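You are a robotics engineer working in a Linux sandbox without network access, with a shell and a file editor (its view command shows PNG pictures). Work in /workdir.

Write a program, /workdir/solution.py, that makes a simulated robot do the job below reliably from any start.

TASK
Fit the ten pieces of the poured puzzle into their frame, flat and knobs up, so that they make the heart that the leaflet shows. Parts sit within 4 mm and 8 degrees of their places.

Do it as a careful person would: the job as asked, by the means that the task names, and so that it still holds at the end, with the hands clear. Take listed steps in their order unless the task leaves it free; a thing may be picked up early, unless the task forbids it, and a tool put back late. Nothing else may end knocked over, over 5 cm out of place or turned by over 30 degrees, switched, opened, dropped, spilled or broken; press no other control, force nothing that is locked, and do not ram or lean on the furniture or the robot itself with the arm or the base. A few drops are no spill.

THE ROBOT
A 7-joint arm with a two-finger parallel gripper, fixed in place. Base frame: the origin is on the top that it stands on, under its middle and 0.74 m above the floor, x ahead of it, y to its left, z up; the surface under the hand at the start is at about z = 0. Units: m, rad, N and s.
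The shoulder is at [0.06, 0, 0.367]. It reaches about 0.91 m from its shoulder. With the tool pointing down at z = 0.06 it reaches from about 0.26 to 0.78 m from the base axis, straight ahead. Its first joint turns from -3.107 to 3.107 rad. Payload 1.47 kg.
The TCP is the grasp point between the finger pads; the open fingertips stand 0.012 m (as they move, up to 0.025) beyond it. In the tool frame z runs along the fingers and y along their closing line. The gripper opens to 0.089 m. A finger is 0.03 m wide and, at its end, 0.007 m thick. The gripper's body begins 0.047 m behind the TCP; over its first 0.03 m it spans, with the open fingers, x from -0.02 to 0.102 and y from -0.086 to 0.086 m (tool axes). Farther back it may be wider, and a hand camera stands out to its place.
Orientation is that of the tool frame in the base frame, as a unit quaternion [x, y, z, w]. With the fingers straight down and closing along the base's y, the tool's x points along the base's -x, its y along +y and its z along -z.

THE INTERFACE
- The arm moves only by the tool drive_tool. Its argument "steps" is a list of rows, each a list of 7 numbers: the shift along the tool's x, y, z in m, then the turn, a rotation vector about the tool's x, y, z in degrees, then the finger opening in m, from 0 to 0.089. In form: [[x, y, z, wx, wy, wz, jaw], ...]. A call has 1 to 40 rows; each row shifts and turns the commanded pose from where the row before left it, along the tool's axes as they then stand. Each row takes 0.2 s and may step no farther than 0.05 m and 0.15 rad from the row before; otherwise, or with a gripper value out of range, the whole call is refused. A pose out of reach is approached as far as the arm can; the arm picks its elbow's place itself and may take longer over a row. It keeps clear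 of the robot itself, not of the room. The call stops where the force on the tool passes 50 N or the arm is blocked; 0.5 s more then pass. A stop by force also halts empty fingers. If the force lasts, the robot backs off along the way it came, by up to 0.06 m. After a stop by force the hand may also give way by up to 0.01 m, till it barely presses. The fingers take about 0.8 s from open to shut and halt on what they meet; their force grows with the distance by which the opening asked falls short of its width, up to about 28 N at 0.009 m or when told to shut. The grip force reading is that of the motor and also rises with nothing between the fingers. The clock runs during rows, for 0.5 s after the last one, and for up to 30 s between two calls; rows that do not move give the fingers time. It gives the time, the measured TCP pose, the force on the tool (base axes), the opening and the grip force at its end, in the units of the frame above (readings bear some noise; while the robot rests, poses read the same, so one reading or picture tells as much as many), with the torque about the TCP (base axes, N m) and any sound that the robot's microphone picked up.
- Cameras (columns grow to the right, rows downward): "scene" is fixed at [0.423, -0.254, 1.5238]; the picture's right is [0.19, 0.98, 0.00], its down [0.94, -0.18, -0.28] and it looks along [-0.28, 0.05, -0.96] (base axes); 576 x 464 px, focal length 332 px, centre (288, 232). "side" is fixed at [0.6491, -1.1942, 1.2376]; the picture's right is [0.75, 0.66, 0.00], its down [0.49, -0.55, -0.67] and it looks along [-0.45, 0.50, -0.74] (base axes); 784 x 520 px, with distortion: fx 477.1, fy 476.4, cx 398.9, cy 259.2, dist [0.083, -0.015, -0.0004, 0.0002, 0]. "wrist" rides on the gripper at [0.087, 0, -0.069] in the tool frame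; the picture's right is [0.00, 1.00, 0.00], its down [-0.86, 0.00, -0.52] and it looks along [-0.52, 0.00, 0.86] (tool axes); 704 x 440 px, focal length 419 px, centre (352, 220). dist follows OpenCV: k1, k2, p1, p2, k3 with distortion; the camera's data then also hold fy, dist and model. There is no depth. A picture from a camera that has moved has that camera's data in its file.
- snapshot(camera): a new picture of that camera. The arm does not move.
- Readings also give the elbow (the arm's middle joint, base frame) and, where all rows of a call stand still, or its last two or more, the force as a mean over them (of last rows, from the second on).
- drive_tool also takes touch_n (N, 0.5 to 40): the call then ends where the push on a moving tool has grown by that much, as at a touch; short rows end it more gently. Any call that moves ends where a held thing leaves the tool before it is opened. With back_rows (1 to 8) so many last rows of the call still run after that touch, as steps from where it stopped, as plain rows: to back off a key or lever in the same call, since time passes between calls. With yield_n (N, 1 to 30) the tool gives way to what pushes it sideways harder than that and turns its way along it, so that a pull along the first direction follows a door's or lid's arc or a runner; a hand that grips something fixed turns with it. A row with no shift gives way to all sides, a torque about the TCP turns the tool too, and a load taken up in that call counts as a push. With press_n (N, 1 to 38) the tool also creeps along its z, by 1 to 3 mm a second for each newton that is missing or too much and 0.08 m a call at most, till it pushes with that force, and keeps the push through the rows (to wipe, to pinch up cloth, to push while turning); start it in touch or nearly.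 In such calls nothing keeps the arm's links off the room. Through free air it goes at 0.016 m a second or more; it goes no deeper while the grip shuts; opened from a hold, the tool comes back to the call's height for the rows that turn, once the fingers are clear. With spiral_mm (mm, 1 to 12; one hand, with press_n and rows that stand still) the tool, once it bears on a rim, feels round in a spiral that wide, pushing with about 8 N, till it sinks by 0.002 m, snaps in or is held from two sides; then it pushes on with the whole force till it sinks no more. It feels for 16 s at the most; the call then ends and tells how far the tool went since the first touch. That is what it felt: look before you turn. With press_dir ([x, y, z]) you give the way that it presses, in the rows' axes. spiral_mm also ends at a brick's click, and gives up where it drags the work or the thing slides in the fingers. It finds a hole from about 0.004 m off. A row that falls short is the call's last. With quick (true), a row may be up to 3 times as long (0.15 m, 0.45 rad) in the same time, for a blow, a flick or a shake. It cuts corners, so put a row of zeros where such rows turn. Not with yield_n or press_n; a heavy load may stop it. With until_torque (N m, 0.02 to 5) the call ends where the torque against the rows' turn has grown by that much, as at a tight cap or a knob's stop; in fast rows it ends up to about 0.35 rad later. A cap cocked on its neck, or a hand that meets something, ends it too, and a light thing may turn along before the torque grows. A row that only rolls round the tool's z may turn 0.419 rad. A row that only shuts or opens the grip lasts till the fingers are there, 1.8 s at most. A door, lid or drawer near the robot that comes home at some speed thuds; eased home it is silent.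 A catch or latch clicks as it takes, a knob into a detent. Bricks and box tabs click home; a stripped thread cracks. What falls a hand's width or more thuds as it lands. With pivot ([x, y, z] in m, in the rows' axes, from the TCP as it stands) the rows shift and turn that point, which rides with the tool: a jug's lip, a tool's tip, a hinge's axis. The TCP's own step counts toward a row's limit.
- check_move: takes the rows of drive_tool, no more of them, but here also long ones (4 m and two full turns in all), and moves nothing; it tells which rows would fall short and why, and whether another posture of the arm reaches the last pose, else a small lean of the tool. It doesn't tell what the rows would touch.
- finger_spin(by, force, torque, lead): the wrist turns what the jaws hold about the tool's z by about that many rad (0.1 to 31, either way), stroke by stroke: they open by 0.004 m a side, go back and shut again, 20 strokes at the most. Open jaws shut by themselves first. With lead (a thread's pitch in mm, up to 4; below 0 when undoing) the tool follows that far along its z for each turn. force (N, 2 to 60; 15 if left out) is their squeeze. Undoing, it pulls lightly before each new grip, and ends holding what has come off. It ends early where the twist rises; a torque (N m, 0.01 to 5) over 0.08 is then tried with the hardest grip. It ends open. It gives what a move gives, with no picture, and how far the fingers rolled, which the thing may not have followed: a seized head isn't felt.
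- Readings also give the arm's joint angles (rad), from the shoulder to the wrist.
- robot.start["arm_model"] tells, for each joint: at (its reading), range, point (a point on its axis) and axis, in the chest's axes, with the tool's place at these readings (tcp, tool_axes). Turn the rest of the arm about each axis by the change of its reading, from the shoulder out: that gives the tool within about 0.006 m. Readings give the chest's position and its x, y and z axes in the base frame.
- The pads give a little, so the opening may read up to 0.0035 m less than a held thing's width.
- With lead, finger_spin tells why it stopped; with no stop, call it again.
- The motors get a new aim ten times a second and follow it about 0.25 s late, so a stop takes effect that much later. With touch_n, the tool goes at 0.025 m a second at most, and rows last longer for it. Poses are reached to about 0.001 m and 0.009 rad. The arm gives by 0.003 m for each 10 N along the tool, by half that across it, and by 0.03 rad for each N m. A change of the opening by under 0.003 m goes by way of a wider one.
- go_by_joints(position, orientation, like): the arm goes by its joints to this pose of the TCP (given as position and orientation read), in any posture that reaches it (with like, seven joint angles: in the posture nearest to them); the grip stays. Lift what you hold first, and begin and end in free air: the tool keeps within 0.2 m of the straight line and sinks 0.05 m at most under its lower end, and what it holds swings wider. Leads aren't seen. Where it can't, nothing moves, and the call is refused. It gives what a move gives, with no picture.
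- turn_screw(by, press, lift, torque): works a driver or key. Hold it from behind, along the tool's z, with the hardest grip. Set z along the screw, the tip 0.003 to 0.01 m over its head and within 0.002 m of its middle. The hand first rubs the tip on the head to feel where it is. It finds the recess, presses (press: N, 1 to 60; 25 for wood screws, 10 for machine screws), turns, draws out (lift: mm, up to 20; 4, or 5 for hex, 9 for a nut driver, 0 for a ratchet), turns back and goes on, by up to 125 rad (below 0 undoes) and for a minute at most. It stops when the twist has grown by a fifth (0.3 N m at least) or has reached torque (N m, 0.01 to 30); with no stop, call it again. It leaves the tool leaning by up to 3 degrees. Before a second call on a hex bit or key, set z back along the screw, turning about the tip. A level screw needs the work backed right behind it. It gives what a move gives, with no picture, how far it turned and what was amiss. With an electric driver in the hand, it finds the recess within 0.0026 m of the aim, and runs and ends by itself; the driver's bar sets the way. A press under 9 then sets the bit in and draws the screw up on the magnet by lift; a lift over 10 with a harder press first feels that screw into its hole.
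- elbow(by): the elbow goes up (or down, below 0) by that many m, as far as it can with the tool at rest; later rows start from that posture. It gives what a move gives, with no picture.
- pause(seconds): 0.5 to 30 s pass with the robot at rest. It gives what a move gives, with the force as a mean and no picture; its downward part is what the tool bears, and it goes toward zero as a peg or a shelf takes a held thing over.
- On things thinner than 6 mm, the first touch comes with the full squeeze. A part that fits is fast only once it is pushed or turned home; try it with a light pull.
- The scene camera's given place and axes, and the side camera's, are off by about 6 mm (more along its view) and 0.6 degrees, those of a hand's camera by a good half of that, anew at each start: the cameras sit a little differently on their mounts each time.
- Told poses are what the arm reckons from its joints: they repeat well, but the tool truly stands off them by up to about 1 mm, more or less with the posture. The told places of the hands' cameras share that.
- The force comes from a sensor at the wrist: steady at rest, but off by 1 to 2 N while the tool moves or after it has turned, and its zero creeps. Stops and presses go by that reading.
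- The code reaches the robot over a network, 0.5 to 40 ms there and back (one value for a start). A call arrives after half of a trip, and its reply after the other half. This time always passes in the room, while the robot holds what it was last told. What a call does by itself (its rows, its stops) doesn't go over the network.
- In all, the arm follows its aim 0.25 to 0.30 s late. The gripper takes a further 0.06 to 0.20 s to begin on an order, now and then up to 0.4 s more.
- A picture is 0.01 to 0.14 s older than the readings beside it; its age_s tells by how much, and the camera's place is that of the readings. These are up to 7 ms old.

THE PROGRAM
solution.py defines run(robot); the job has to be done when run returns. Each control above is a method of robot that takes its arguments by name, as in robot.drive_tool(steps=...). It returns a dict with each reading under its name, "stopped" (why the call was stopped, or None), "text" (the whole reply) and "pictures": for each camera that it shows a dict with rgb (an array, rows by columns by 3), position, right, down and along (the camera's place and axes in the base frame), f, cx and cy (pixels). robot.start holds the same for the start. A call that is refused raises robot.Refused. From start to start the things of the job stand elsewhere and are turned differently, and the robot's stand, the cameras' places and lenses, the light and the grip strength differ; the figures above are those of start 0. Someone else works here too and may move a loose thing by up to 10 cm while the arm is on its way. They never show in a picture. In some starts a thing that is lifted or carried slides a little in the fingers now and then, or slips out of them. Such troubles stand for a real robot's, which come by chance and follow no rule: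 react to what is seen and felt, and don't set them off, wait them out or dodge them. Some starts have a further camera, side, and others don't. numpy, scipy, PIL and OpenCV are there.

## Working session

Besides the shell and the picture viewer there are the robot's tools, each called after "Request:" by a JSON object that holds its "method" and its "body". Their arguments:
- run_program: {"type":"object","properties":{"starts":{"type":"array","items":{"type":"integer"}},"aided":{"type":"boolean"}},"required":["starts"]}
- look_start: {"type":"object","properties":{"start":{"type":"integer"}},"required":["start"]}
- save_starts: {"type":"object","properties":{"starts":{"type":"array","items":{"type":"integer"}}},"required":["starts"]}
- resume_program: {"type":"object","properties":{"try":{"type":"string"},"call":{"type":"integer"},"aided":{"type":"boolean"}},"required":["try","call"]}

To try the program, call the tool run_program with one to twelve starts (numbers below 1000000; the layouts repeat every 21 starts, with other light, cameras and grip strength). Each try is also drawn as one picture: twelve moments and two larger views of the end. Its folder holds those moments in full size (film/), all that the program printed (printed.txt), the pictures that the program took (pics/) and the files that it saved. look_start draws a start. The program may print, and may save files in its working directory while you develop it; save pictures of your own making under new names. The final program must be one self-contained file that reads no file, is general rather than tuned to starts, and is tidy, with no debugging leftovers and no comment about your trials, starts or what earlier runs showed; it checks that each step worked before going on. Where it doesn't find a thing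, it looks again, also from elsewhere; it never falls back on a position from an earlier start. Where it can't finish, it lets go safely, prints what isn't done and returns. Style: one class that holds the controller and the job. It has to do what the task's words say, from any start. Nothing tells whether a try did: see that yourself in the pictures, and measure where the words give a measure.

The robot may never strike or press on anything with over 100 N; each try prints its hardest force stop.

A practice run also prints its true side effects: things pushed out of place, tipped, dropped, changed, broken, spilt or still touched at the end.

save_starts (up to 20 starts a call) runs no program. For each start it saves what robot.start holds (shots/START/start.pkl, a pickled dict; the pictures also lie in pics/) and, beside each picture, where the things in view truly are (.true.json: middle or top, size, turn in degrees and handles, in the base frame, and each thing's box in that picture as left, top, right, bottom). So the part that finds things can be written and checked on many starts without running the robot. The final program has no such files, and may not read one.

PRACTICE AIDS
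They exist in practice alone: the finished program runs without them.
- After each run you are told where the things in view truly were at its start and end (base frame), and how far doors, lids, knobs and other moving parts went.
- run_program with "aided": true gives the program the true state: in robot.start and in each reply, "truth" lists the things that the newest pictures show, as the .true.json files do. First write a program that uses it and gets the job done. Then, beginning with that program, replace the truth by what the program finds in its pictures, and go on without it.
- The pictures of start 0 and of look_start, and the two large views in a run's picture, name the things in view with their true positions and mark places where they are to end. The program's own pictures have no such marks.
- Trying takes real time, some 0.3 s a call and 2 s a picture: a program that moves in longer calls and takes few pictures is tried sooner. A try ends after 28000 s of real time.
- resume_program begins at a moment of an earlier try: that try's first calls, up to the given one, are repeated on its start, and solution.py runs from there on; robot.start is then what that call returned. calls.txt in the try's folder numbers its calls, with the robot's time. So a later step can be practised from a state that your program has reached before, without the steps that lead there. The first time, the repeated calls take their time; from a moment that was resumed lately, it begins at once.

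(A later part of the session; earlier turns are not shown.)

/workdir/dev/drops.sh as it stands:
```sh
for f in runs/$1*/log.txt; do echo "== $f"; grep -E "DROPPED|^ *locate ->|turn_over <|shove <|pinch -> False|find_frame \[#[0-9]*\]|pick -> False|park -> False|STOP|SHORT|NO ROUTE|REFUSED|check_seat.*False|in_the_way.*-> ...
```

```bash
cd /workdir; bash dev/drops.sh 020 | sed -E 's/DROPPED ([a-z ]+).*/\nDROP \1/; s/locate -> \(([-0-9]+)\S* ([-0-9]+)\S* ([-0-9]+)\S* \S+ t([0-9]+)\S*.* t([0-9]+)$/[\1 \2 \3 t\4\/\5]/; s/ <p.> @call/@/' | tr '\n' '|' | sed 's/||/\n/g; s/|==/\n==/g'; grep -h "DRIFT LEFT" runs/020*/log.txt | sed 's/^ *//' | sort -k3 -n | tail -8;  grep -c "DRIFT LEFT" runs/020*/log.txt; grep -h ELBOW runs/020*/log.txt | sed 's/^ *//' | sort -k11 -n | tail -12
```

```text
== runs/020_start11/log.txt
DROP left tip |[330 -327 28 t0/0]
DROP right tip |[274 -412 14 t36/36]
DROP left flank |[334 -282 30 t9/8]
DROP right flank |[250 -337 34 t0/3]|in_the_way <p6> -> <p8> 
DROP right middle |[104 -346 16 t139/140]|turn_over@315|[71 -402 8 t0/0]
DROP left middle |[359 -430 15 t140/140]|turn_over@405|[312 -454 8 t0/0]
DROP left outer lobe |[253 -238 42 t133/134]|in_the_way <p3> -> <p0> |in_the_way <p4> -> <p0> |turn_over@472|[287 -455 8 t0/0]
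DROP right outer lobe |[270 -166 34 t0/0]
DROP left inner lobe |[351 -410 8 t0/0]
DROP right inner lobe |[288 -313 42 t20/21]|in_the_way <p6> -> <p7> |in_the_way <p8> -> <p7> |in_the_way <p5> -> <p7> 
== runs/020_start5/log.txt
DROP left tip |[338 217 13 t129/129]|turn_over@99|[356 75 8 t0/0]
DROP right tip |[401 352 31 t8/8]|in_the_way <p3> -> <p6> 
DROP left flank |[574 401 13 t135/136]|turn_over@226|[543 170 8 t0/0]
DROP right flank |[209 396 14 t135/135]|turn_over@303|[193 397 8 t0/0]
DROP right middle |[469 150 8 t0/0]
DROP left middle |[163 334 8 t0/0]
DROP left outer lobe |locate -> None true [0.249, 0.265, 0.02] t90
DROP right outer lobe |locate -> None true [0.269, 0.232, 0.023] t90
DROP left inner lobe |[364 146 8 t0/0]
DROP right inner lobe |[413 319 43 t26/26]|in_the_way <p3> -> <p7> |in_the_way <p6> -> <p7> |in_the_way <p8> -> <p7> |in_the_way <p5> -> <p7> |in_the_way <p2> -> <p7> |     10 locate -> None true [0.248, 0.264, 0.02] t90|locate -> None true [0.269, 0.232, 0.023] t90|SHORT call1432 (153.6 -440.2 360.0 y-78.0 t134.0) (149.3 -437.1 363.3 y-78.3 t133.7) [-1.307, -0.489, -0.105, |      9 locate -> None true [0.269, 0.232, 0.023] t90
== runs/020_start8/log.txt
DROP left tip |[552 -66 16 t137/137]|turn_over@107|pinch -> False 0.032|[552 -66 15 t137/137]|turn_over@137|shove@137|[553 -71 16 t137/137]|turn_over@164|pinch -> False 0.032|[553 -71 14 t137/137]|turn_over@195|pinch -> False 0.032|[553 -71 15 t137/137]|turn_over@223|pinch -> False 0.032|[553 -71 15 t137/137]|turn_over@254|shove@254|[555 -78 15 t137/137]|turn_over@281|SHORT call285 (540.0 -71.0 58.3 y75.2 t160.7) [0.124, 0.565, -0.344, 2.334, -0.822, -0.061, -0.642]|SHORT call286 (520.4 -58.6 132.6 y75.2 t160.7) (516.3 -58.1 127.6 y75.1 t161.6) [-0.031, 0.265, -0.14, 2.477, |[313 -262 8 t0/0]
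DROP right tip |[592 -76 15 t126/127]|turn_over@365|[618 -70 8 t0/0]
DROP left flank |[297 -64 8 t0/0]
DROP right flank |[289 -102 14 t133/133]|turn_over@495|[296 -268 8 t0/0]
DROP right middle |[331 108 14 t130/131]|turn_over@567|[328 153 8 t0/0]
DROP left middle |[208 44 8 t0/0]
DROP left outer lobe |[565 -120 15 t133/133]|turn_over@696|[599 -94 8 t0/0]
DROP right outer lobe |[267 -71 8 t0/0]
DROP left inner lobe |[352 -23 34 t0/3]|in_the_way <p3> -> <p1> 
DROP right inner lobe |[326 172 8 t0/0]|DRIFT LEFT 0.33 sway 1 room 73 z 0.12
DRIFT LEFT 0.33 sway 1 room 73 z 0.12
DRIFT LEFT 0.34 sway 1 room 28 z 0.07
DRIFT LEFT 0.37 sway 1 room 73 z 0.12
DRIFT LEFT 0.47 sway 1 room 77 z 0.11
DRIFT LEFT 2.52 sway 157 room 29 z 0.09
DRIFT LEFT 2.61 sway 231 room 6 z 0.36
DRIFT LEFT 2.98 sway 167 room 29 z 0.09
runs/020_start11/log.txt:6
runs/020_start5/log.txt:38
runs/020_start8/log.txt:4
ELBOW drift 1.09 sway 6 room 28 z 0.08 took 2.0
ELBOW drift 1.17 sway 19 room 117 z 0.36 took 2.0
ELBOW drift 1.15 sway 17 room 32 z 0.12 took 2.1
ELBOW drift 1.35 sway 63 room 162 z 0.23 took 2.3
ELBOW drift 2.45 sway 204 room 46 z 0.36 took 3.9
ELBOW drift 2.64 sway 195 room 230 z 0.36 took 4.0
```

```bash
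cd /workdir && ls && wc -l src/* && cat dev/build.sh && cat src/a_head.py
```

```text
dev
joined
pics
runs
shots
solution.py
src
src_bak14
src_bak15
start0
t.py
t2.py
tab.py
topv.py
v
  163 src/a2_shapes.py
  194 src/a_head.py
  258 src/b_motion.py
  124 src/c_sight.py
  101 src/d_survey.py
  110 src/e_pieces.py
  196 src/f_look.py
  386 src/g_job.py
 1532 total
#!/bin/bash
cd /workdir
cat src/a_head.py src/a2_shapes.py src/[b-z]_*.py "$@" > solution.py && python3 -c "import ast;ast.parse(open('solution.py').read())" && wc -l solution.py
python3 dev/names.py
"""Fit the ten pieces of the poured puzzle into their heart-shaped frame.

The hand camera surveys the table, is calibrated on the frame and tells the
pieces apart by their outlines. It then remembers each piece's marbling and
follows that on the table, in the fingers and in the frame. The pieces go in
by their knobs, in the order of the leaflet's steps.

Lengths are in metres and poses are 4 x 4 matrices in the base frame.
"""
from itertools import product
from types import SimpleNamespace

import cv2
import numpy as np
from scipy.ndimage import gaussian_filter1d
from scipy.optimize import least_squares, minimize
from scipy.spatial.transform import Rotation

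MM = 1e-3
DEG = np.pi / 180

# The puzzle, in the frame's axes: the origin in its middle, the heart's tip toward -y.
FRAME_HALF = np.array([110, 105]) * MM
FRAME_TOP = 26 * MM
RECESS_DEPTH = 6 * MM
HEART_SIDE = 105 * MM       # the heart is a square with a half disc on two of its sides
HEART_TIP = -89.05 * MM
LOBE_FACETS = 15
RECESS_PLAY = 0.6 * MM      # the recess is this much wider than the heart
KERF = 0.65 * MM            # a piece is this much smaller than its cell
THICKNESS = 8 * MM
KNOB_HEIGHT = 16 * MM
KNOB_RADIUS = 6 * MM
CUT_ENDS_MM = {
    "A": (-64.56, 66.76), "B": (-39.69, 32.11), "C": (-43.42, 21.7), "D": (-84.49, 0.28),
    "E": (0, 49.4), "F": (-14.34, -18.3), "G": (0, -17.93), "H": (-45.66, -43.39),
    "I": (0, 31.57), "J": (48.39, 73.4), "K": (41.47, 26.44), "L": (89.22, 18.79),
    "M": (0, -19.58), "N": (34.76, -21.31), "O": (51.45, -37.6), "T": (0, -89.05), "U": (0, 59.44),
}
# The leaflet's steps. Each piece lies to the left of its chain of cuts.
STEPS = (
    {"left tip": "TGFH", "right tip": "ONMT", "left flank": "HFCD"},
    {"right flank": "LKNO", "right middle": "IMNKI", "left middle": "FGEBCF"},
    {"left outer lobe": "DCBA", "right outer lobe": "JKL", "left inner lobe": "ABEU", "right inner lobe": "UIKJ"},
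)

# The leaflet's board, in its own axes: across, and up from where it meets the table.
LEAFLET_SIZE = np.array([420, 305]) * MM
LEAFLET_SLOPE = 60 * DEG
# Its pictures of the frame in full colour: middle, half size, and whether the heart is filled.
LEAFLET_PICTURES_MM = (((-134.5, 196), (51, 45), False), ((-0.5, 78), (61, 53), True), ((133, 71), (54, 51), True))

# The robot.
SHOULDER = np.array([0.06, 0.0])
STAND_BOXES = (((-0.14, -0.12, 0.07), (0.14, 0.22, 0.10)),      # plate
               ((-0.115, -0.115, 0.0), (0.115, 0.115, 0.07)),   # foot
               ((0.005, -0.055, 0.10), (0.115, 0.055, 0.42)),   # column
               ((-0.135, 0.145, 0.10), (-0.065, 0.215, 1.0)))   # camera pole
TABLE_BOX = (np.eye(4), (-2, -2, -1), (2, 2, 0))
CAMERA_PLACE = (0.0868, 0.0, -0.069)
CAMERA_PITCH = 31.14 * DEG
JAW_WIDE, JAW_RIM, JAW_READY, JAW_RELEASE, JAW_SHUT = 0.068, 0.032, 0.028, 0.019, 0.0
FINGER_TIP = 25 * MM
FINGER_HALF_WIDTH = 15 * MM
CARRY_HEIGHT = 0.066        # of a carried piece's face: it passes over the knobs in the frame

APPROACH = 0.04             # the hand waits this far above a grip
HOVER = 0.011               # a piece waits this far above its seat
SURVEY_HEIGHT = 0.36
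TOUCH_FORCE = 3
LEANS = ((0,), (12, -12), (18, -18), (24, -24), (34, -34), (45,))   # of the hand on a knob, in degrees

# The job.
PLACE_SHIFT, PLACE_TURN = 3.2 * MM, 5 * DEG     # what a piece may be off its place, with a margin to the task's
ENTRY_GAP = 2.5 * MM        # wished for all round a piece as it goes in
SNUG_GAP = 0.8 * MM         # left to the wall and to the pieces fitted before
SPARE_GAP = 1.8 * MM        # left to the places of the pieces yet to come
STEEP = 62 * DEG            # a piece that slants by more is taken by its rim and laid on its back
SHOVE = 0.045               # how far the fingers push a piece that offers no grip
TRIES = 12                  # for each piece
ALIKE = np.array([0.02, 0.02, 0.02, 0.15, 0.15, 0.5])   # poses of the hand that differ by less count as one grip

# The eye.
CLOSE, OVERVIEW = 0.18, 0.28    # distances of the camera from a piece and from the frame
LOOK_TURNS_AND_LEANS = [(turn, 0) for turn in (0, 90, -90, 150, -150, 45, -45)] + [(0, lean) for lean in (15, 30, -15, 45, -30)]
TEAL, WOOD, TABLE = range(3)
SEARCH_REACH = 0.92
WIDE_SPANS, NEAR_SPANS = (24, 12, 6, 3, 2), (6, 3, 2)   # pixels over which edges are looked for, pass by pass
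LOOSE = np.array([0.01, 0.01, 0.01, 0.02, 0.02, 0.05])  # leeway of a fit: shifts, then turns
LYING = np.array([0.01, 0.01, 0.0005, 0.002, 0.002, 0.2])
STEADY = np.array([0.002, 0.002, 0.0007, 0.003, 0.003, 0.01])
GRIPPED = np.array([0.0005, 0.0005, 0.0001, 0.001, 0.001, 0.01])
SLID = np.array([0.0001, 0.0001, 0.005, 0.002, 0.002, 0.2])
HELD = np.array([0.003, 0.003, 0.002, 0.1, 0.1, 0.1])
GLARE_FREE = 0.3
TUMBLED = np.array([0.01, 0.01, 0.01, 0.3, 0.3, 0.3])
FACE_STEP = 0.5 * MM
FRAME_MATCH, OUTLINE_MATCH, MARBLING_MATCH, SURE_MATCH, HELD_MATCH = 0.65, 0.76, 0.5, 0.7, 0.45


def pose(shift=(0, 0, 0), turn=(0, 0, 0)):
    matrix = np.eye(4)
    matrix[:3, :3] = cv2.Rodrigues(np.array(turn, float))[0]
    matrix[:3, 3] = shift
    return matrix


def flat(x, y, z, yaw):
    return pose((x, y, z), (0, 0, yaw))


def hand_pose(point, yaw, lean=0.0):
    """Fingers down, the camera's side toward yaw, the fingertips swung toward that side by lean."""
    return flat(*point, yaw) @ np.diag([1.0, -1, -1, 1]) @ pose(turn=(0, lean, 0))


def raised(matrix, by):
    return pose((0, 0, by)) @ matrix


def withdrawn(hand, rise):
    """The hand lifted by a piece's thickness and drawn back along its fingers for the rest of the rise."""
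    return raised(hand, THICKNESS) @ pose((0, 0, (rise - THICKNESS) / hand[2, 2]))


def nudged(matrix, change):
    return matrix @ pose(change[:3], change[3:])


def inverse(matrix):
    return np.linalg.inv(matrix)


def apply(matrix, points):
    return np.asarray(points) @ matrix[:3, :3].T + matrix[:3, 3]


def difference(first, second):
    """The shift and the rotation vector that lead from one pose to another, in the first one's axes."""
    step = inverse(first) @ second
    return np.r_[step[:3, 3], Rotation.from_matrix(step[:3, :3]).as_rotvec()]


def yaw_of(matrix):
    return np.arctan2(matrix[1, 0], matrix[0, 0])


def tilt_of(matrix):
    return np.arccos(np.clip(matrix[2, 2], -1, 1))


def level(matrix, z):
    return flat(*matrix[:2, 3], z, yaw_of(matrix))


def level_if_flat(matrix):
    return level(matrix, matrix[2, 3]) if tilt_of(matrix) < 2 * DEG else matrix


def carried(placed):
    """The pose above this one at which a piece is carried."""
    return raised(placed, CARRY_HEIGHT + 0.035 * np.sin(tilt_of(placed)) - placed[2, 3])


def knob_grips(leans, step=15):
    """Poses of the hand on a knob, in the piece's axes: all round it, at these leans (degrees)."""
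    grips = []
    for yaw, lean in product(np.arange(0, 360, step) * DEG, np.array(leans) * DEG):
        aside = np.clip(lean * 0.02, -8 * MM, 8 * MM)
        height = 2 * MM + (FINGER_HALF_WIDTH - abs(aside)) * abs(np.sin(lean))
        grips.append(hand_pose((0, 0, height), yaw, lean) @ pose((aside, 0, -FINGER_TIP)))
    return grips


def wrapped(angle):
    return (angle + np.pi) % (2 * np.pi) - np.pi


def bearing_of(point):
    return np.arctan2(point[1] - SHOULDER[1], point[0] - SHOULDER[0])


def reach_of(point):
    return np.linalg.norm(point[:2] - SHOULDER)


def at_height(points, z):
    points = np.asarray(points, float)
    return np.concatenate([points, np.broadcast_to(z, points.shape[:-1])[..., None]], axis=-1)


CAMERA_MOUNT = pose(CAMERA_PLACE, (0, -CAMERA_PITCH, 0)) @ pose(turn=(0, 0, np.pi / 2))
```

```bash
cd /workdir && cat src/b_motion.py
```

```text
class PuzzleFitter:
    """The arm's controller, its eye and the job."""

    def __init__(self, robot):
        self.robot = robot
        self.reading = robot.start
        self.aim = self.told_pose()
        self.jaw = JAW_READY
        model = robot.start["arm_model"]
        chest = np.array(robot.start["chest position"])
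        axes = np.array(model["axis"])
        self.arm = SimpleNamespace(
            angles=np.array(model["at"]), limits=np.array(model["range"]).T,
            points=np.array(model["point"]) + chest, axes=axes / np.linalg.norm(axes, axis=1)[:, None],
            tool=pose(np.array(model["tcp"]) + chest, Rotation.from_matrix(np.array(model["tool_axes"]).T).as_rotvec()))
        self.mount_error = np.eye(4)
        self.calibrated = False
        self.camera_offsets = []
        self.balance = np.ones(3, np.float32)
        self.frame = None
        self.leaflet = None
        self.table_spots = None
        self.surveys = 0
        self.held = None
        self.failed_hands = []
        self.pieces = [cut_piece(name, chain) for step in STEPS for name, chain in step.items()]

    # ------------------------------------------------------------------ the arm's reach

    def joint_chain(self, angles):
        """The tool's pose and each joint's point and axis at these joint angles."""
        moved, points, axes = np.eye(4), [], []
        for point, axis, angle in zip(self.arm.points, self.arm.axes, angles - self.arm.angles):
            points.append(apply(moved, point))
            axes.append(moved[:3, :3] @ axis)
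            turn = pose(turn=axis * angle)
            turn[:3, 3] = point - turn[:3, :3] @ point
            moved = moved @ turn
        return moved @ self.arm.tool, np.array(points), np.array(axes)

    def posture(self, target):
        """Joint angles, elbow up, that reach the pose with room to spare; None if there are none."""
        bearing = bearing_of(target[:3, 3])
        angles = np.array([bearing, 0.4, 0, 2.2, 0, 0.6, wrapped(bearing - yaw_of(target))])
        spare = np.array([0.1, 0.1, 0.1, 0.02, 0.1, 0.1, 0.25])
        ease = np.array([1, 1, 0.2, 1, 0.5, 1, 1])
        for _ in range(40):
            tool, points, axes = self.joint_chain(angles)
            turn = cv2.Rodrigues(target[:3, :3] @ tool[:3, :3].T)[0].ravel()
            error = np.r_[target[:3, 3] - tool[:3, 3], 0.3 * turn]
            if np.linalg.norm(error) < 1e-4:
                stretched = np.linalg.norm(points[4] - points[0]) > 0.640
                return None if stretched or abs(angles[4]) > 1.7 else angles
            jacobian = np.vstack([np.cross(axes, tool[:3, 3] - points).T, 0.3 * axes.T]) * ease
            step = ease * (jacobian.T @ np.linalg.solve(jacobian @ jacobian.T + 2e-5 * np.eye(6), error))
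            angles = np.clip(angles + step / max(1, np.abs(step).max() / 0.35),
                             self.arm.limits[0] + spare, self.arm.limits[1] - spare)
        return None

    def obstacles(self):
        """Boxes that the hand keeps off, each as its axes, its lowest corner and its highest corner."""
        boxes = [(np.eye(4), *corners) for corners in STAND_BOXES]
        boxes.append(TABLE_BOX)
        if self.frame is not None:
            boxes.append((self.frame, (*-FRAME_HALF, -FRAME_TOP), (*FRAME_HALF, 0)))
        for piece in self.pieces:
            if piece.pose is not None and piece is not self.held:
                boxes.append((piece.pose, (-0.005, -0.005, 0), (0.005, 0.005, KNOB_HEIGHT)))
        return boxes + self.tall_obstacles()

    def tall_obstacles(self):
        """The leaflet's board, its stand and the wall behind them, with a margin."""
        if self.leaflet is None:
            return []
        half, length = LEAFLET_SIZE[0] / 2 + 0.01, LEAFLET_SIZE[1] + 0.01
        return [(self.leaflet @ pose(turn=(LEAFLET_SLOPE, 0, 0)), (-half, 0, -0.2), (half, length, 0.008)),
                (self.leaflet, (-2, 0.19, 0), (2, 1, 2))]

    @staticmethod
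    def distances(points, boxes):
        """Each point's distance from the nearest of the boxes."""
        nearest = np.full(len(points), np.inf)
        for axes, low, high in boxes:
            local = (points - axes[:3, 3]) @ axes[:3, :3]
            nearest = np.minimum(nearest, np.linalg.norm(local - np.clip(local, low, high), axis=1))
        return nearest

    def hand_room(self, target, jaw, sideways=False):
        """The free space around the fingers and around the rest of the hand, both taken as spheres."""
        fingers = [(x, side * (jaw / 2 + 0.0035), z, 0.004)
                   for x, side, z in product((-0.0115, 0, 0.0115), (-1, 1), (FINGER_TIP - 0.004, 0.012, 0.003))]
        body = [(0, side * y, z, radius) for side in (-1, 1) for y, z, radius in (
            (jaw / 2 + 0.016, -0.022, 0.02), (jaw / 2 + 0.024, -0.05, 0.022), (0.03, -0.085, 0.028),
            (0.014, -0.12, 0.043))]
        body += [(0, 0, -0.062, 0.022), (0, 0, -0.18, 0.045), (0, 0, -0.245, 0.055),
                 (0.096, 0, -0.083, 0.024), (0.06, 0, -0.11, 0.022)]
        if self.held is not None and jaw < JAW_RELEASE:
            corners = apply(self.held.in_hand, at_height(self.held.outline, 0))
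            body += [(*corner, 0.0) for corner in corners]
        spheres = np.array(fingers + body)
        boxes = self.obstacles()
        if sideways:
            tip = apply(target, (0, 0, FINGER_TIP))
            boxes = [box for box in boxes if box[2][2] > 0 and np.linalg.norm(box[0][:3, 3] - tip) > 0.015]
        room = self.distances(apply(target, spheres[:, :3]), boxes) - spheres[:, 3]
        return room[:len(fingers)].min(), room[len(fingers):].min()

    def feasible(self, target, jaw):
        if min(self.hand_room(target, jaw)) <= 0:
            return False
        angles = self.posture(target)
        if angles is None:
            return False
        points = self.joint_chain(angles)[1]
        return self.distances(np.linspace(points[3], points[4], 5), self.tall_obstacles()).min() > 0.065

    @staticmethod
    def to_station(target):
        """A pose as bearing, reach and height from the shoulder, and yaw, pitch and roll against that bearing."""
        bearing = bearing_of(target[:3, 3])
        turn = (flat(0, 0, 0, -bearing) @ target @ np.diag([1.0, -1, -1, 1]))[:3, :3]
        return np.r_[bearing, reach_of(target[:3, 3]), target[2, 3], Rotation.from_matrix(turn).as_euler("ZYX")]

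    @staticmethod
    def from_station(station):
        bearing, reach, height = station[:3]
        turn = Rotation.from_euler("ZYX", station[3:]).as_rotvec()
        return flat(*SHOULDER, 0, bearing) @ pose((reach, 0, height), turn) @ np.diag([1.0, -1, -1, 1])

    def leg(self, first, last, jaw):
        """The poses of a swing between two stations, or None where it is not free."""
        change = last - first
        length = np.linalg.norm([change[0] * max(first[1], last[1]), *change[1:3]])
        count = int(max(length / 0.03, np.linalg.norm(change[3:]) / 0.13)) + 1
        poses = [self.from_station(station) for station in np.linspace(first, last, count + 1)[1:]]
        if all(min(self.hand_room(one, jaw)) > 0 for one in poses) and \
                all(self.feasible(one, jaw) for one in poses[::-2]):
            return poses
        return None

    def route(self, start, target, jaw):
        """A free way between two poses: direct if possible, else by the shortest detour found."""
        first, last = self.to_station(start), self.to_station(target)
        detours = [[]]
        for rise, reach in product((0, 0.06, 0.14, 0.26), (None, 0.28, 0.36, 0.46)):
            over = np.array([first, last])
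            over[:, 2] = np.maximum(over[:, 2], min(first[2], last[2]) + rise)
            if reach:
                over[:, 1] = reach
            detours += [[over[0]], [over[1]], [over.mean(axis=0)], list(over)]
            if reach:
                middle = over.mean(axis=0)
                detours.append([np.r_[middle[:3], first[3:]], np.r_[middle[:3], last[3:]]])
        weights = np.array([0.4, 1, 1.5, 0.05, 0.05, 0.05])
        ways = sorted((np.array([first, *detour, last]) for detour in detours),
                      key=lambda way: np.linalg.norm(np.diff(way, axis=0) * weights, axis=1).sum() + 0.01 * len(way))
        for way in ways:
            poses = []
            for here, there in zip(way, way[1:]):
                leg = self.leg(here, there, jaw)
                if leg is None:
                    break
                poses += leg
            else:
                return poses
        return None

    # ------------------------------------------------------------------ moving

    def told_pose(self):
        return pose(self.reading["position"], Rotation.from_quat(self.reading["orientation"]).as_rotvec())

    def drive(self, *targets, stride=0.04, rest=0, **options):
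        """Go through the poses in straight lines, then stand for some rows. True if the tool got there."""
        waypoints, previous = [], self.aim
        for target in targets:
            step = difference(previous, target)
            count = int(max(np.linalg.norm(step[:3]) / stride, np.linalg.norm(step[3:]) / 0.145)) + 1
            waypoints += [previous @ pose(step[:3] * part, step[3:] * part) for part in np.arange(1, count + 1) / count]
            previous = target
        waypoints += [previous] * rest
        for first in range(0, len(waypoints), 40):
            chunk = waypoints[first:first + 40]
            steps = [difference(here, there) for here, there in zip([self.aim] + chunk, chunk)]
            rows = [np.r_[step[:3], step[3:] / DEG, self.jaw].tolist() for step in steps]
            self.reading = self.robot.drive_tool(steps=rows, **options)
            error = difference(chunk[-1], self.told_pose())
            if self.reading["stopped"] or np.linalg.norm(error[:3]) > 0.006 or np.linalg.norm(error[3:]) > 0.05:
                self.aim = self.aim_after_stop([self.aim] + chunk)
                return False
            self.aim = chunk[-1]
        return True

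    def aim_after_stop(self, waypoints):
        """The commanded pose after a stop: on the commanded way, as far along as the tool got."""
        told, weights = self.told_pose(), np.array([1, 1, 1, 0.1, 0.1, 0.1])
        best, least = told, 0.004
        for here, there in zip(waypoints, waypoints[1:]):
            step, got = difference(here, there), difference(here, told)
            part = np.clip((got * weights) @ (step * weights) / (np.sum((step * weights) ** 2) + 1e-12), 0, 1)
            miss = np.linalg.norm((got - part * step) * weights)
            if miss < least:
                best, least = here @ pose(step[:3] * part, step[3:] * part), miss
        return best

    def set_jaw(self, opening):
        self.jaw = opening
        self.drive(rest=2)

    def straighten_elbow(self, target):
        """Take the pose by the joints, with the elbow up; this also makes the commanded pose known again."""
        angles = self.posture(target)
        if angles is None:
            return False
        try:
            self.reading = self.robot.go_by_joints(
                position=target[:3, 3].tolist(), orientation=Rotation.from_matrix(target[:3, :3]).as_quat().tolist(),
                like=angles.tolist())
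        except self.robot.Refused:
            return False
        self.aim = self.told_pose() if self.reading["stopped"] else target
        return not self.reading["stopped"]

    def follow_route(self, target):
        way = self.route(self.aim, target, self.jaw)
        return way is not None and self.drive(*way, rest=2)

    def posture_drift(self):
        """How far the joints are from the elbow-up posture, and how far the hand would sway on their way there."""
        wanted = self.posture(self.aim)
        if wanted is None:
            return 0.0, 0.0
        tools = [self.joint_chain(angles)[0] for angles in np.linspace(wanted, self.reading["joint angles"], 7)]
        sway = max(np.linalg.norm(difference(tools[0], tool) * (1, 1, 1, 0.2, 0.2, 0.1)) for tool in tools)
        return np.abs(wanted - self.reading["joint angles"]).max(), sway

    def home(self):
        return self.from_station([bearing_of(self.aim[:3, 3]), 0.33, SURVEY_HEIGHT, 0, 0, 0])

    def travel(self, target):
        """Take the empty hand to a pose in free air, and bring the elbow back up where the hand has room for that."""
        if self.posture_drift()[0] > 1.2 and self.follow_route(self.home()):
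            self.straighten_elbow(self.aim)
        if not self.follow_route(target):
            return False
        drift, sway = self.posture_drift()
        if drift > 0.2 and min(self.hand_room(target, self.jaw)) > 1.3 * sway:
            self.straighten_elbow(target)
        return True

    def rise_from_start(self):
        """Up above everything on the table, in toward the robot, and round with the camera outward."""
        self.drive(raised(self.aim, max(0.0, SURVEY_HEIGHT - self.aim[2, 3])))
        station = self.to_station(self.aim)
        station[1] = 0.34
        self.drive(self.from_station(station))
        self.straighten_elbow(self.home())
```

```bash
cd /workdir && cat src/g_job.py
```

```text
    # ------------------------------------------------------------------ gripping

    def can_grip(self, placed, grip, jaw):
        hand = placed @ grip
        rise = max(carried(placed)[2, 3] - placed[2, 3], APPROACH)
        return all(self.feasible(one, jaw) for one in (hand, withdrawn(hand, rise), withdrawn(hand, rise / 2)))

    def failures_at(self, hand):
        return sum(np.linalg.norm(difference(failed, hand) / ALIKE) < 1 for failed in self.failed_hands)

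    def awkwardness(self, placed, grip, jaw):
        """Low for a hand that stands upright, has its camera outward, has room, and has not failed there yet."""
        _, _, _, yaw, pitch, roll = self.to_station(placed @ grip)
        crowding = np.maximum(0, 1 - np.divide(self.hand_room(placed @ grip, jaw, sideways=True), (5 * MM, 8 * MM)))
        leaning = abs(pitch) * (4 + 8 * abs(np.sin(yaw))) + 8 * abs(roll)
        return (yaw / 2) ** 4 + leaning + 3 * (crowding.sum() + self.failures_at(placed @ grip))

    def grips_at(self, placed, jaw, grips):
        """Those of the grips that can be made on a piece at that pose, the handiest first."""
        return (grip for grip in sorted(grips, key=lambda grip: self.awkwardness(placed, grip, jaw))
                if self.can_grip(placed, grip, jaw))

    def fitting_grips(self, piece):
        """The most upright grips with which the piece can be put in its place."""
        for leans in LEANS:
            if grips := list(self.grips_at(self.frame @ piece.place, JAW_RELEASE, knob_grips(leans))):
                return grips
        return []

    def pick(self, piece, grip):
        """Take a piece by its knob. False, with the hand empty and clear, if that did not work."""
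        self.jaw = JAW_READY if self.feasible(piece.pose @ grip, JAW_READY + 4 * MM) else JAW_RELEASE
        self.failed_hands.append(piece.pose @ grip)
        if not self.travel(withdrawn(piece.pose @ grip, APPROACH)):
            return False
        view = self.snap()
        marbled = self.follow_marbling([view], piece, piece.marbling, piece.pose, LYING)
        outlined = self.fit_piece(view, piece, marbled.pose if marbled.score > MARBLING_MATCH else piece.pose, NEAR_SPANS, LYING)
        if marbled.score < MARBLING_MATCH and outlined.score < OUTLINE_MATCH:
            return False
        piece.pose = (outlined if outlined.score > OUTLINE_MATCH else marbled).pose
        hand = level_if_flat(piece.pose) @ grip
        if not self.pinch(withdrawn(hand, KNOB_HEIGHT + 3 * MM), hand):
            return False
        view = self.snap()
        held = inverse(view.hand) @ piece.pose
        held[1, 3] = 0
        fit = self.fit_piece(view, piece, view.hand @ held, NEAR_SPANS, GRIPPED)
        if fit.score < HELD_MATCH:
            self.let_go()
            return False
        piece.held_marbling = self.face_of(view, piece, fit.pose)
        return self.lift(piece, inverse(view.hand) @ fit.pose)

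    def rim_holds(self, piece):
        """Ways to take a steep or overturned piece, each as the opening, the hand's pose and the grip.

        Best is its raised rim, which the fingers may stand up a little as they shut; else they span its width.
        """
        for most, jaw, grips in ((0, JAW_RIM, rim_grips), (15, JAW_RIM, rim_grips),
                                 (0, JAW_WIDE, width_grips), (30, JAW_RIM, rim_grips)):
            placed = righted(piece, piece.pose, np.clip(tilt_of(piece.pose) - np.pi / 2, -most * DEG, most * DEG))
            untried = [grip for grip in grips(piece) if (placed @ grip)[2, 2] < -0.65 and not self.failures_at(placed @ grip)]
            yield from ((jaw, placed @ grip, grip) for grip in self.grips_at(placed, jaw, untried))

    def pinch(self, ready, hand):
        """Feel the way from one pose to the other and shut the fingers. False, with the hand clear, if they miss."""
        if self.drive(ready) and self.drive(hand, stride=4 * MM, touch_n=TOUCH_FORCE):
            self.set_jaw(JAW_SHUT)
        return self.keep_hold()

    def lift(self, piece, in_hand):
        self.failed_hands.pop()
        self.held, piece.in_hand, piece.pose = piece, in_hand, self.aim @ in_hand
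        rise = max(carried(piece.pose)[2, 3] - piece.pose[2, 3], 0.025)
        self.drive(raised(self.aim, THICKNESS), withdrawn(self.aim, rise), stride=0.012, rest=1)
        return self.keep_hold()

    def keep_hold(self):
        """True if the fingers are shut on something; if not, open them and clear off."""
        if self.held is not None:
            self.held.pose = self.aim @ self.held.in_hand
        if self.jaw == JAW_SHUT and self.reading["opening"] > 3 * MM:
            return True
        self.let_go()
        return False

    def released_jaw(self):
        return max(JAW_RELEASE, self.reading["opening"] + 7 * MM) if self.jaw == JAW_SHUT else self.jaw

    def let_go(self):
        self.set_jaw(self.released_jaw())
        self.held = None
        self.drive(withdrawn(self.aim, APPROACH), stride=0.015, rest=2)
        self.jaw = min(self.jaw, JAW_READY)

    def carry(self, placed):
        """Take the held piece above a pose. False if it did not get there."""
        way = self.route(self.aim, carried(placed) @ inverse(self.held.in_hand), self.reading["opening"])
        if way is None:
            return False
        arrived = self.drive(*way, rest=2)
        if not arrived:
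            self.drive(rest=3)
        return self.keep_hold() and arrived

    def follow_held(self, view):
        """Measure the held piece in the hand. False if it hangs askew or cannot be made out.

        It may sit as it did, have slid along and about its knob, or have shifted in any way: each of these is
        believed only if it explains the outline and the marbling clearly better than the one before.
        """
        piece = self.held
        before = view.hand @ piece.in_hand

        def candidate(guess, leeway, doubt):
            marbled = self.follow_marbling([view], piece, piece.held_marbling, guess, leeway, grains=(4, 4, 2, 2))
            fit = self.fit_piece(view, piece, marbled.pose, NEAR_SPANS, leeway)
            likeness = self.compare_marbling(view, piece, piece.held_marbling, fit.pose, 1.2)[0]
            return SimpleNamespace(pose=fit.pose, score=(fit.score + likeness) / 2 - doubt)

        candidates = [candidate(before, GRIPPED / 5, 0)]
        candidates[0].pose = before
        candidates += [candidate(before @ pose((0, 0, -slide * MM)), SLID, 0.06) for slide in (0, 3.5, 7, 10.5)]
        candidates.append(candidate(max(candidates, key=lambda one: one.score).pose, HELD, 0.14))
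        best = max(candidates, key=lambda one: one.score)
        piece.pose = best.pose if best.score > HELD_MATCH else before
        piece.in_hand = inverse(view.hand) @ piece.pose
        self.dbg = np.array([one.score for one in candidates]), difference(before, piece.pose) * 1e3
        return best.score > HELD_MATCH and tilt_of(piece.pose) < 3 * DEG

    def lower(self, hand):
        """Feel down to that pose of the hand and a little beyond. How far above it the piece met something."""
        self.drive(raised(hand, -4 * MM), stride=2 * MM, touch_n=TOUCH_FORCE)
        return self.reading["position"][2] - hand[2, 3]

    # ------------------------------------------------------------------ putting down

    def room_for(self, piece, points):
        """How far each point is from everything but the table and that piece."""
        boxes = [box for box in self.obstacles() if box is not TABLE_BOX and box[0] is not piece.pose]
        boxes += [(other.pose, (*other.outline.min(axis=0), -THICKNESS), (*other.outline.max(axis=0), 0))
                  for other in self.known() if other is not piece]
        return self.distances(points, boxes)

    def free_spots(self, piece):
        """Points of the table that are in easy reach and have room for a piece, the nearest to it first."""
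        spots = [spot for spot, room in zip(self.table_spots, self.room_for(piece, self.table_spots))
                 if room > 0.065 and 0.3 < reach_of(spot) < 0.6]
        return sorted(spots, key=lambda spot: np.linalg.norm(spot - piece.pose[:3, 3]))

    def parking_poses(self, attitude, next_grips):
        """Free places on the table for the held piece, near ones first, from which it can be gripped anew."""
        piece = self.held
        grip, jaw, spots = inverse(piece.in_hand), self.released_jaw(), self.free_spots(piece)
        for wanted in (next_grips, knob_grips((0,))):
            for spot, turn in product(spots, np.array([0, 45, -45, 90, -90, 135, -135]) * DEG):
                lying = flat(*spot, bearing_of(spot) + turn - yaw_of(attitude @ grip))
                placed = raised(lying @ attitude, -foot_of(piece, lying @ attitude))
                if self.can_grip(placed, grip, jaw) and any(self.can_grip(lying, one, JAW_READY) for one in wanted):
                    yield placed

    def park(self, poses):
        """Put the held piece down at the first of the poses that proves free. False if it was lost on the way."""
        piece, tried = self.held, []
        for placed in poses:
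            if any(np.linalg.norm(placed[:3, 3] - spot) < 0.06 for spot in tried):
                continue
            tried.append(placed[:3, 3])
            if self.carry(placed):
                if tilt_of(placed) < DEG:
                    self.follow_held(self.snap())
                hand = placed @ inverse(piece.in_hand)
                self.drive(raised(hand, 10 * MM), stride=5 * MM, touch_n=TOUCH_FORCE)
                if not self.reading["stopped"] and self.lower(hand) < 7 * MM or len(tried) > 3:
                    arrived = self.keep_hold()
                    if arrived:
                        piece.pose = placed
                        self.let_go()
                    return arrived
                self.drive(carried(placed) @ inverse(piece.in_hand))
            if self.held is None:
                return False
        raise RuntimeError("there is no free place on the table")

    def turn_over(self, piece):
        """Set a piece on a free part of the table, turned as far toward knob up as the hand can lean."""
        for jaw, hand, grip in self.rim_holds(piece):
            self.jaw = jaw
            self.failed_hands.append(hand)
            if self.travel(withdrawn(hand, APPROACH)):
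                break
        else:
            self.shove(piece)
            return
        if self.pinch(hand @ pose((0, 0, -0.03)), hand) and self.lift(piece, inverse(grip)):
            leans = np.array([(40, 0, 0), (-40, 0, 0), (0, 45, 0)]) * DEG
            attitude = min((hand_pose((0, 0, 0), 0) @ pose(turn=lean) @ piece.in_hand for lean in leans), key=tilt_of)
            attitude[:3, 3] = 0
            self.park(self.parking_poses(attitude, knob_grips((0,))))

    def strokes(self, piece):
        """First and last poses of the shut fingers for pushing a piece toward a free part of the table."""
        middle, solid = piece.pose[:3, 3], solid_of(piece, piece.pose)
        goal = next(iter(self.free_spots(piece)), self.frame[:3, 3])
        ways = at_height(circle(1, 12), 0)
        gains = self.room_for(piece, middle + SHOVE * ways) - 0.5 * np.linalg.norm(middle + SHOVE * ways - goal, axis=1)
        heights = np.arange(solid[:, 2].min() + 3 * MM, solid[:, 2].max() - 2 * MM, 2 * MM)
        for way, height, turn in product(ways[np.argsort(-gains)[:8]], heights, np.array([90, -90, 0, 180]) * DEG):
            start = middle + way * (np.min((solid - middle) @ way) - 0.012 - 0.007 * abs(np.cos(turn)))
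            first = hand_pose((*start[:2], height + FINGER_TIP), np.arctan2(way[1], way[0]) + turn)
            yield first, pose(SHOVE * way) @ first

    def shove(self, piece):
        """Push a piece that offers no grip a little way, so that it comes to lie differently."""
        strokes = list(self.strokes(piece))
        placed, piece.pose = piece.pose, None
        stroke = next(((first, last) for first, last in strokes if not self.failures_at(first) and all(
            self.feasible(one, JAW_SHUT) for one in (first, (first + last) / 2, last, raised(first, 0.06)))), None)
        piece.pose, self.jaw = placed, JAW_SHUT
        if stroke is not None:
            self.failed_hands.append(stroke[0])
            if self.travel(raised(stroke[0], 0.06)):
                self.drive(*stroke, stride=5 * MM, touch_n=TOUCH_FORCE)
                self.drive(raised(self.aim, 0.06), stride=0.015)
        self.jaw = JAW_READY

    def gaps_around(self, piece, placed, others):
        """The gaps from a piece at that pose in the frame to the wall and to each of the others, or to its place."""
        points = apply(placed, at_height(np.vstack([piece.outline, rim_of(piece.outline, 2 * MM)[:, :2]]), 0))
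        poses = [inverse(self.frame) @ other.pose if other.seated else other.place for other in others]
        return np.array([depth_inside(RECESS, points).min()] + [
            -depth_inside(other.outline, apply(inverse(one), points)).max() for other, one in zip(others, poses)])

    def roomiest_pose(self, piece, to_solids, to_empty_places=-np.inf):
        """The pose near its place at which a piece best keeps these gaps, in the frame's axes."""
        others = [other for other in self.pieces if other is not piece]
        wanted = np.array([to_solids] + [to_solids if other.seated else to_empty_places for other in others])

        def changed(change):
            return piece.place @ flat(*change[:2] * MM, 0, change[2] * 2 * DEG)

        def cost(change):
            lack = np.maximum(wanted - self.gaps_around(piece, changed(change), others), 0) / MM
            return np.sum(lack ** 2 + lack ** 4) + 0.1 * change @ change

        options = {"initial_simplex": np.vstack([np.zeros(3), 0.5 * np.eye(3)]), "xatol": 0.02, "fatol": 1e-3}
        return changed(minimize(cost, np.zeros(3), method="Nelder-Mead", options=options).x)

    def hover(self, entry):
        """Bring the held piece just over a pose in the frame, by sight. False if it slid or the frame has gone."""
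        piece = self.held
        target = raised(self.frame @ entry, HOVER) @ inverse(piece.in_hand)
        self.drive(target, stride=5 * MM, rest=2, touch_n=TOUCH_FORCE)
        for _ in range(4):
            if self.reading["stopped"]:
                return False
            view = self.snap()
            if not self.follow_held(view) or not self.track_frame(view):
                return False
            error = difference(piece.pose, raised(self.frame @ entry, HOVER))
            if np.linalg.norm(error[:2]) + 0.03 * abs(error[5]) < 0.6 * MM:
                break
            correction = piece.pose @ flat(*0.7 * error[[0, 1, 2, 5]]) @ inverse(piece.pose)
            self.drive(correction @ self.aim, rest=2)
        return True

    def insert(self):
        """Lower the held piece into its place, ease it toward the wall and let go. False if it did not go in."""
        piece = self.held
        if not self.carry(self.frame @ piece.place):
            return False
        view = self.snap()
        if not self.follow_held(view) or not self.track_frame(view):
            return False
        entry = self.roomiest_pose(piece, ENTRY_GAP)
        for aside in np.vstack([np.zeros((2, 2)), circle(1.2 * MM, 4)]):
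            if not self.hover(pose((*aside, 0)) @ entry):
                break
            seat = raised(self.aim, (self.frame @ entry)[2, 3] - piece.pose[2, 3])
            if self.lower(seat) < RECESS_DEPTH / 2:
                self.ease_outward(piece)
                if not self.keep_hold():
                    return False
                self.let_go()
                piece.seated = True
                return True
            self.drive(raised(seat, HOVER), stride=5 * MM)
        else:
            self.refit_neighbour(piece)
        self.drive(raised(self.aim, CARRY_HEIGHT - (self.aim @ piece.in_hand)[2, 3]), rest=2)
        self.keep_hold()
        return False

    def ease_outward(self, piece):
        """Slide the held piece a little away from the places that are still empty, to leave room there."""
        hand = self.frame @ self.roomiest_pose(piece, SNUG_GAP, SPARE_GAP) @ inverse(piece.in_hand)
        hand[2, 3] = self.reading["position"][2] + 0.5 * MM
        self.drive(raised(self.aim, hand[2, 3] - self.aim[2, 3]), hand, stride=MM)

    def refit_neighbour(self, piece):
        """Have the fitted piece that juts farthest into this one's place, if any does, fitted anew."""
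        others = [other for other in self.seated() if other.tries < TRIES / 2]
        gaps = self.gaps_around(piece, piece.place, others)[1:]
        if others and gaps.min() < KERF:
            others[gaps.argmin()].seated = False

    # ------------------------------------------------------------------ the job

    def known(self):
        return [piece for piece in self.pieces if piece.pose is not None]

    def seated(self):
        return [piece for piece in self.pieces if piece.seated]

    def in_the_way(self, piece):
        """The topmost loose piece that lies on this one or on its place, if any."""
        def overlap(other, placed):
            rim = apply(inverse(placed) @ other.pose, rim_of(other.outline, 3 * MM)[:, :3])
            return depth_inside(piece.outline, np.vstack([rim, rim.mean(axis=0)])).max() > 0

        blocking = [other for other in self.pieces
                    if other is not piece and other.pose is not None and not other.seated
                    and (overlap(other, self.frame @ piece.place)
                         or overlap(other, piece.pose) and other.pose[2, 3] > piece.pose[2, 3] + 2 * MM)]
        return max(blocking, key=lambda other: other.pose[2, 3], default=None)

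    def advance(self, piece, aside=False):
        """Bring a piece into its place, or else to where it can be gripped for that. False if neither worked."""
        fitting = self.fitting_grips(piece)
        if not fitting:
            raise RuntimeError(f"the place of the {piece.name} piece is out of reach")
        if tilt_of(piece.pose) > STEEP:
            self.turn_over(piece)
            return False
        place = self.frame @ piece.place
        fitting.sort(key=lambda grip: self.awkwardness(place, grip, JAW_RELEASE) +
                     self.awkwardness(piece.pose, grip, JAW_READY) - 30 * np.max(piece.outline @ grip[:2, 0]))
        direct = next((grip for grip in fitting if self.can_grip(piece.pose, grip, JAW_RELEASE)), None)
        if direct is not None and tilt_of(piece.pose) < 2 * DEG and not aside:
            if not self.pick(piece, direct):
                return False
            if self.insert():
                return True
        else:
            grip = next(self.grips_at(piece.pose, JAW_RELEASE, knob_grips(sum(LEANS, ()), step=5)), None)
            if grip is None:
                self.shove(piece)
            if grip is None or not self.pick(piece, grip):
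                return False
        return self.held is not None and self.park(self.parking_poses(np.eye(4), fitting))

    def fit_all(self):
        """Fit the first piece that is not in its place, and so on, checking the whole frame after each move."""
        while loose := [piece for piece in self.pieces if not piece.seated and piece.tries < TRIES]:
            due = min(loose, key=lambda piece: piece.pose is None and piece.tries > 1)
            due.tries += 1
            if due.pose is None:
                self.locate(due)
            else:
                piece = self.in_the_way(due) or due
                if not self.advance(piece, aside=piece is not due):
                    self.locate(piece)
            self.inspect()

    def stand_clear(self):
        """Set down what the hand still holds, and take the hand up and away from the puzzle."""
        if self.held is not None:
            self.drive(raised(self.aim, -self.aim[2, 3]), stride=3 * MM, touch_n=TOUCH_FORCE)
            self.let_go()
        if not self.travel(self.home()):
            self.drive(withdrawn(self.aim, APPROACH), stride=0.015)

    def work(self):
        for stages in ((self.rise_from_start, self.explore, self.fit_all), (self.stand_clear,)):
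            try:
                for stage in stages:
                    stage()
            except (RuntimeError, np.linalg.LinAlgError, self.robot.Refused) as trouble:
                print(f"Stopped early: {trouble}.")
        missing = [piece.name for piece in self.pieces if not piece.seated]
        print(f"Not in place: {', '.join(missing)}." if missing else "All ten pieces lie in their places.")


def run(robot):
    PuzzleFitter(robot).work()
```

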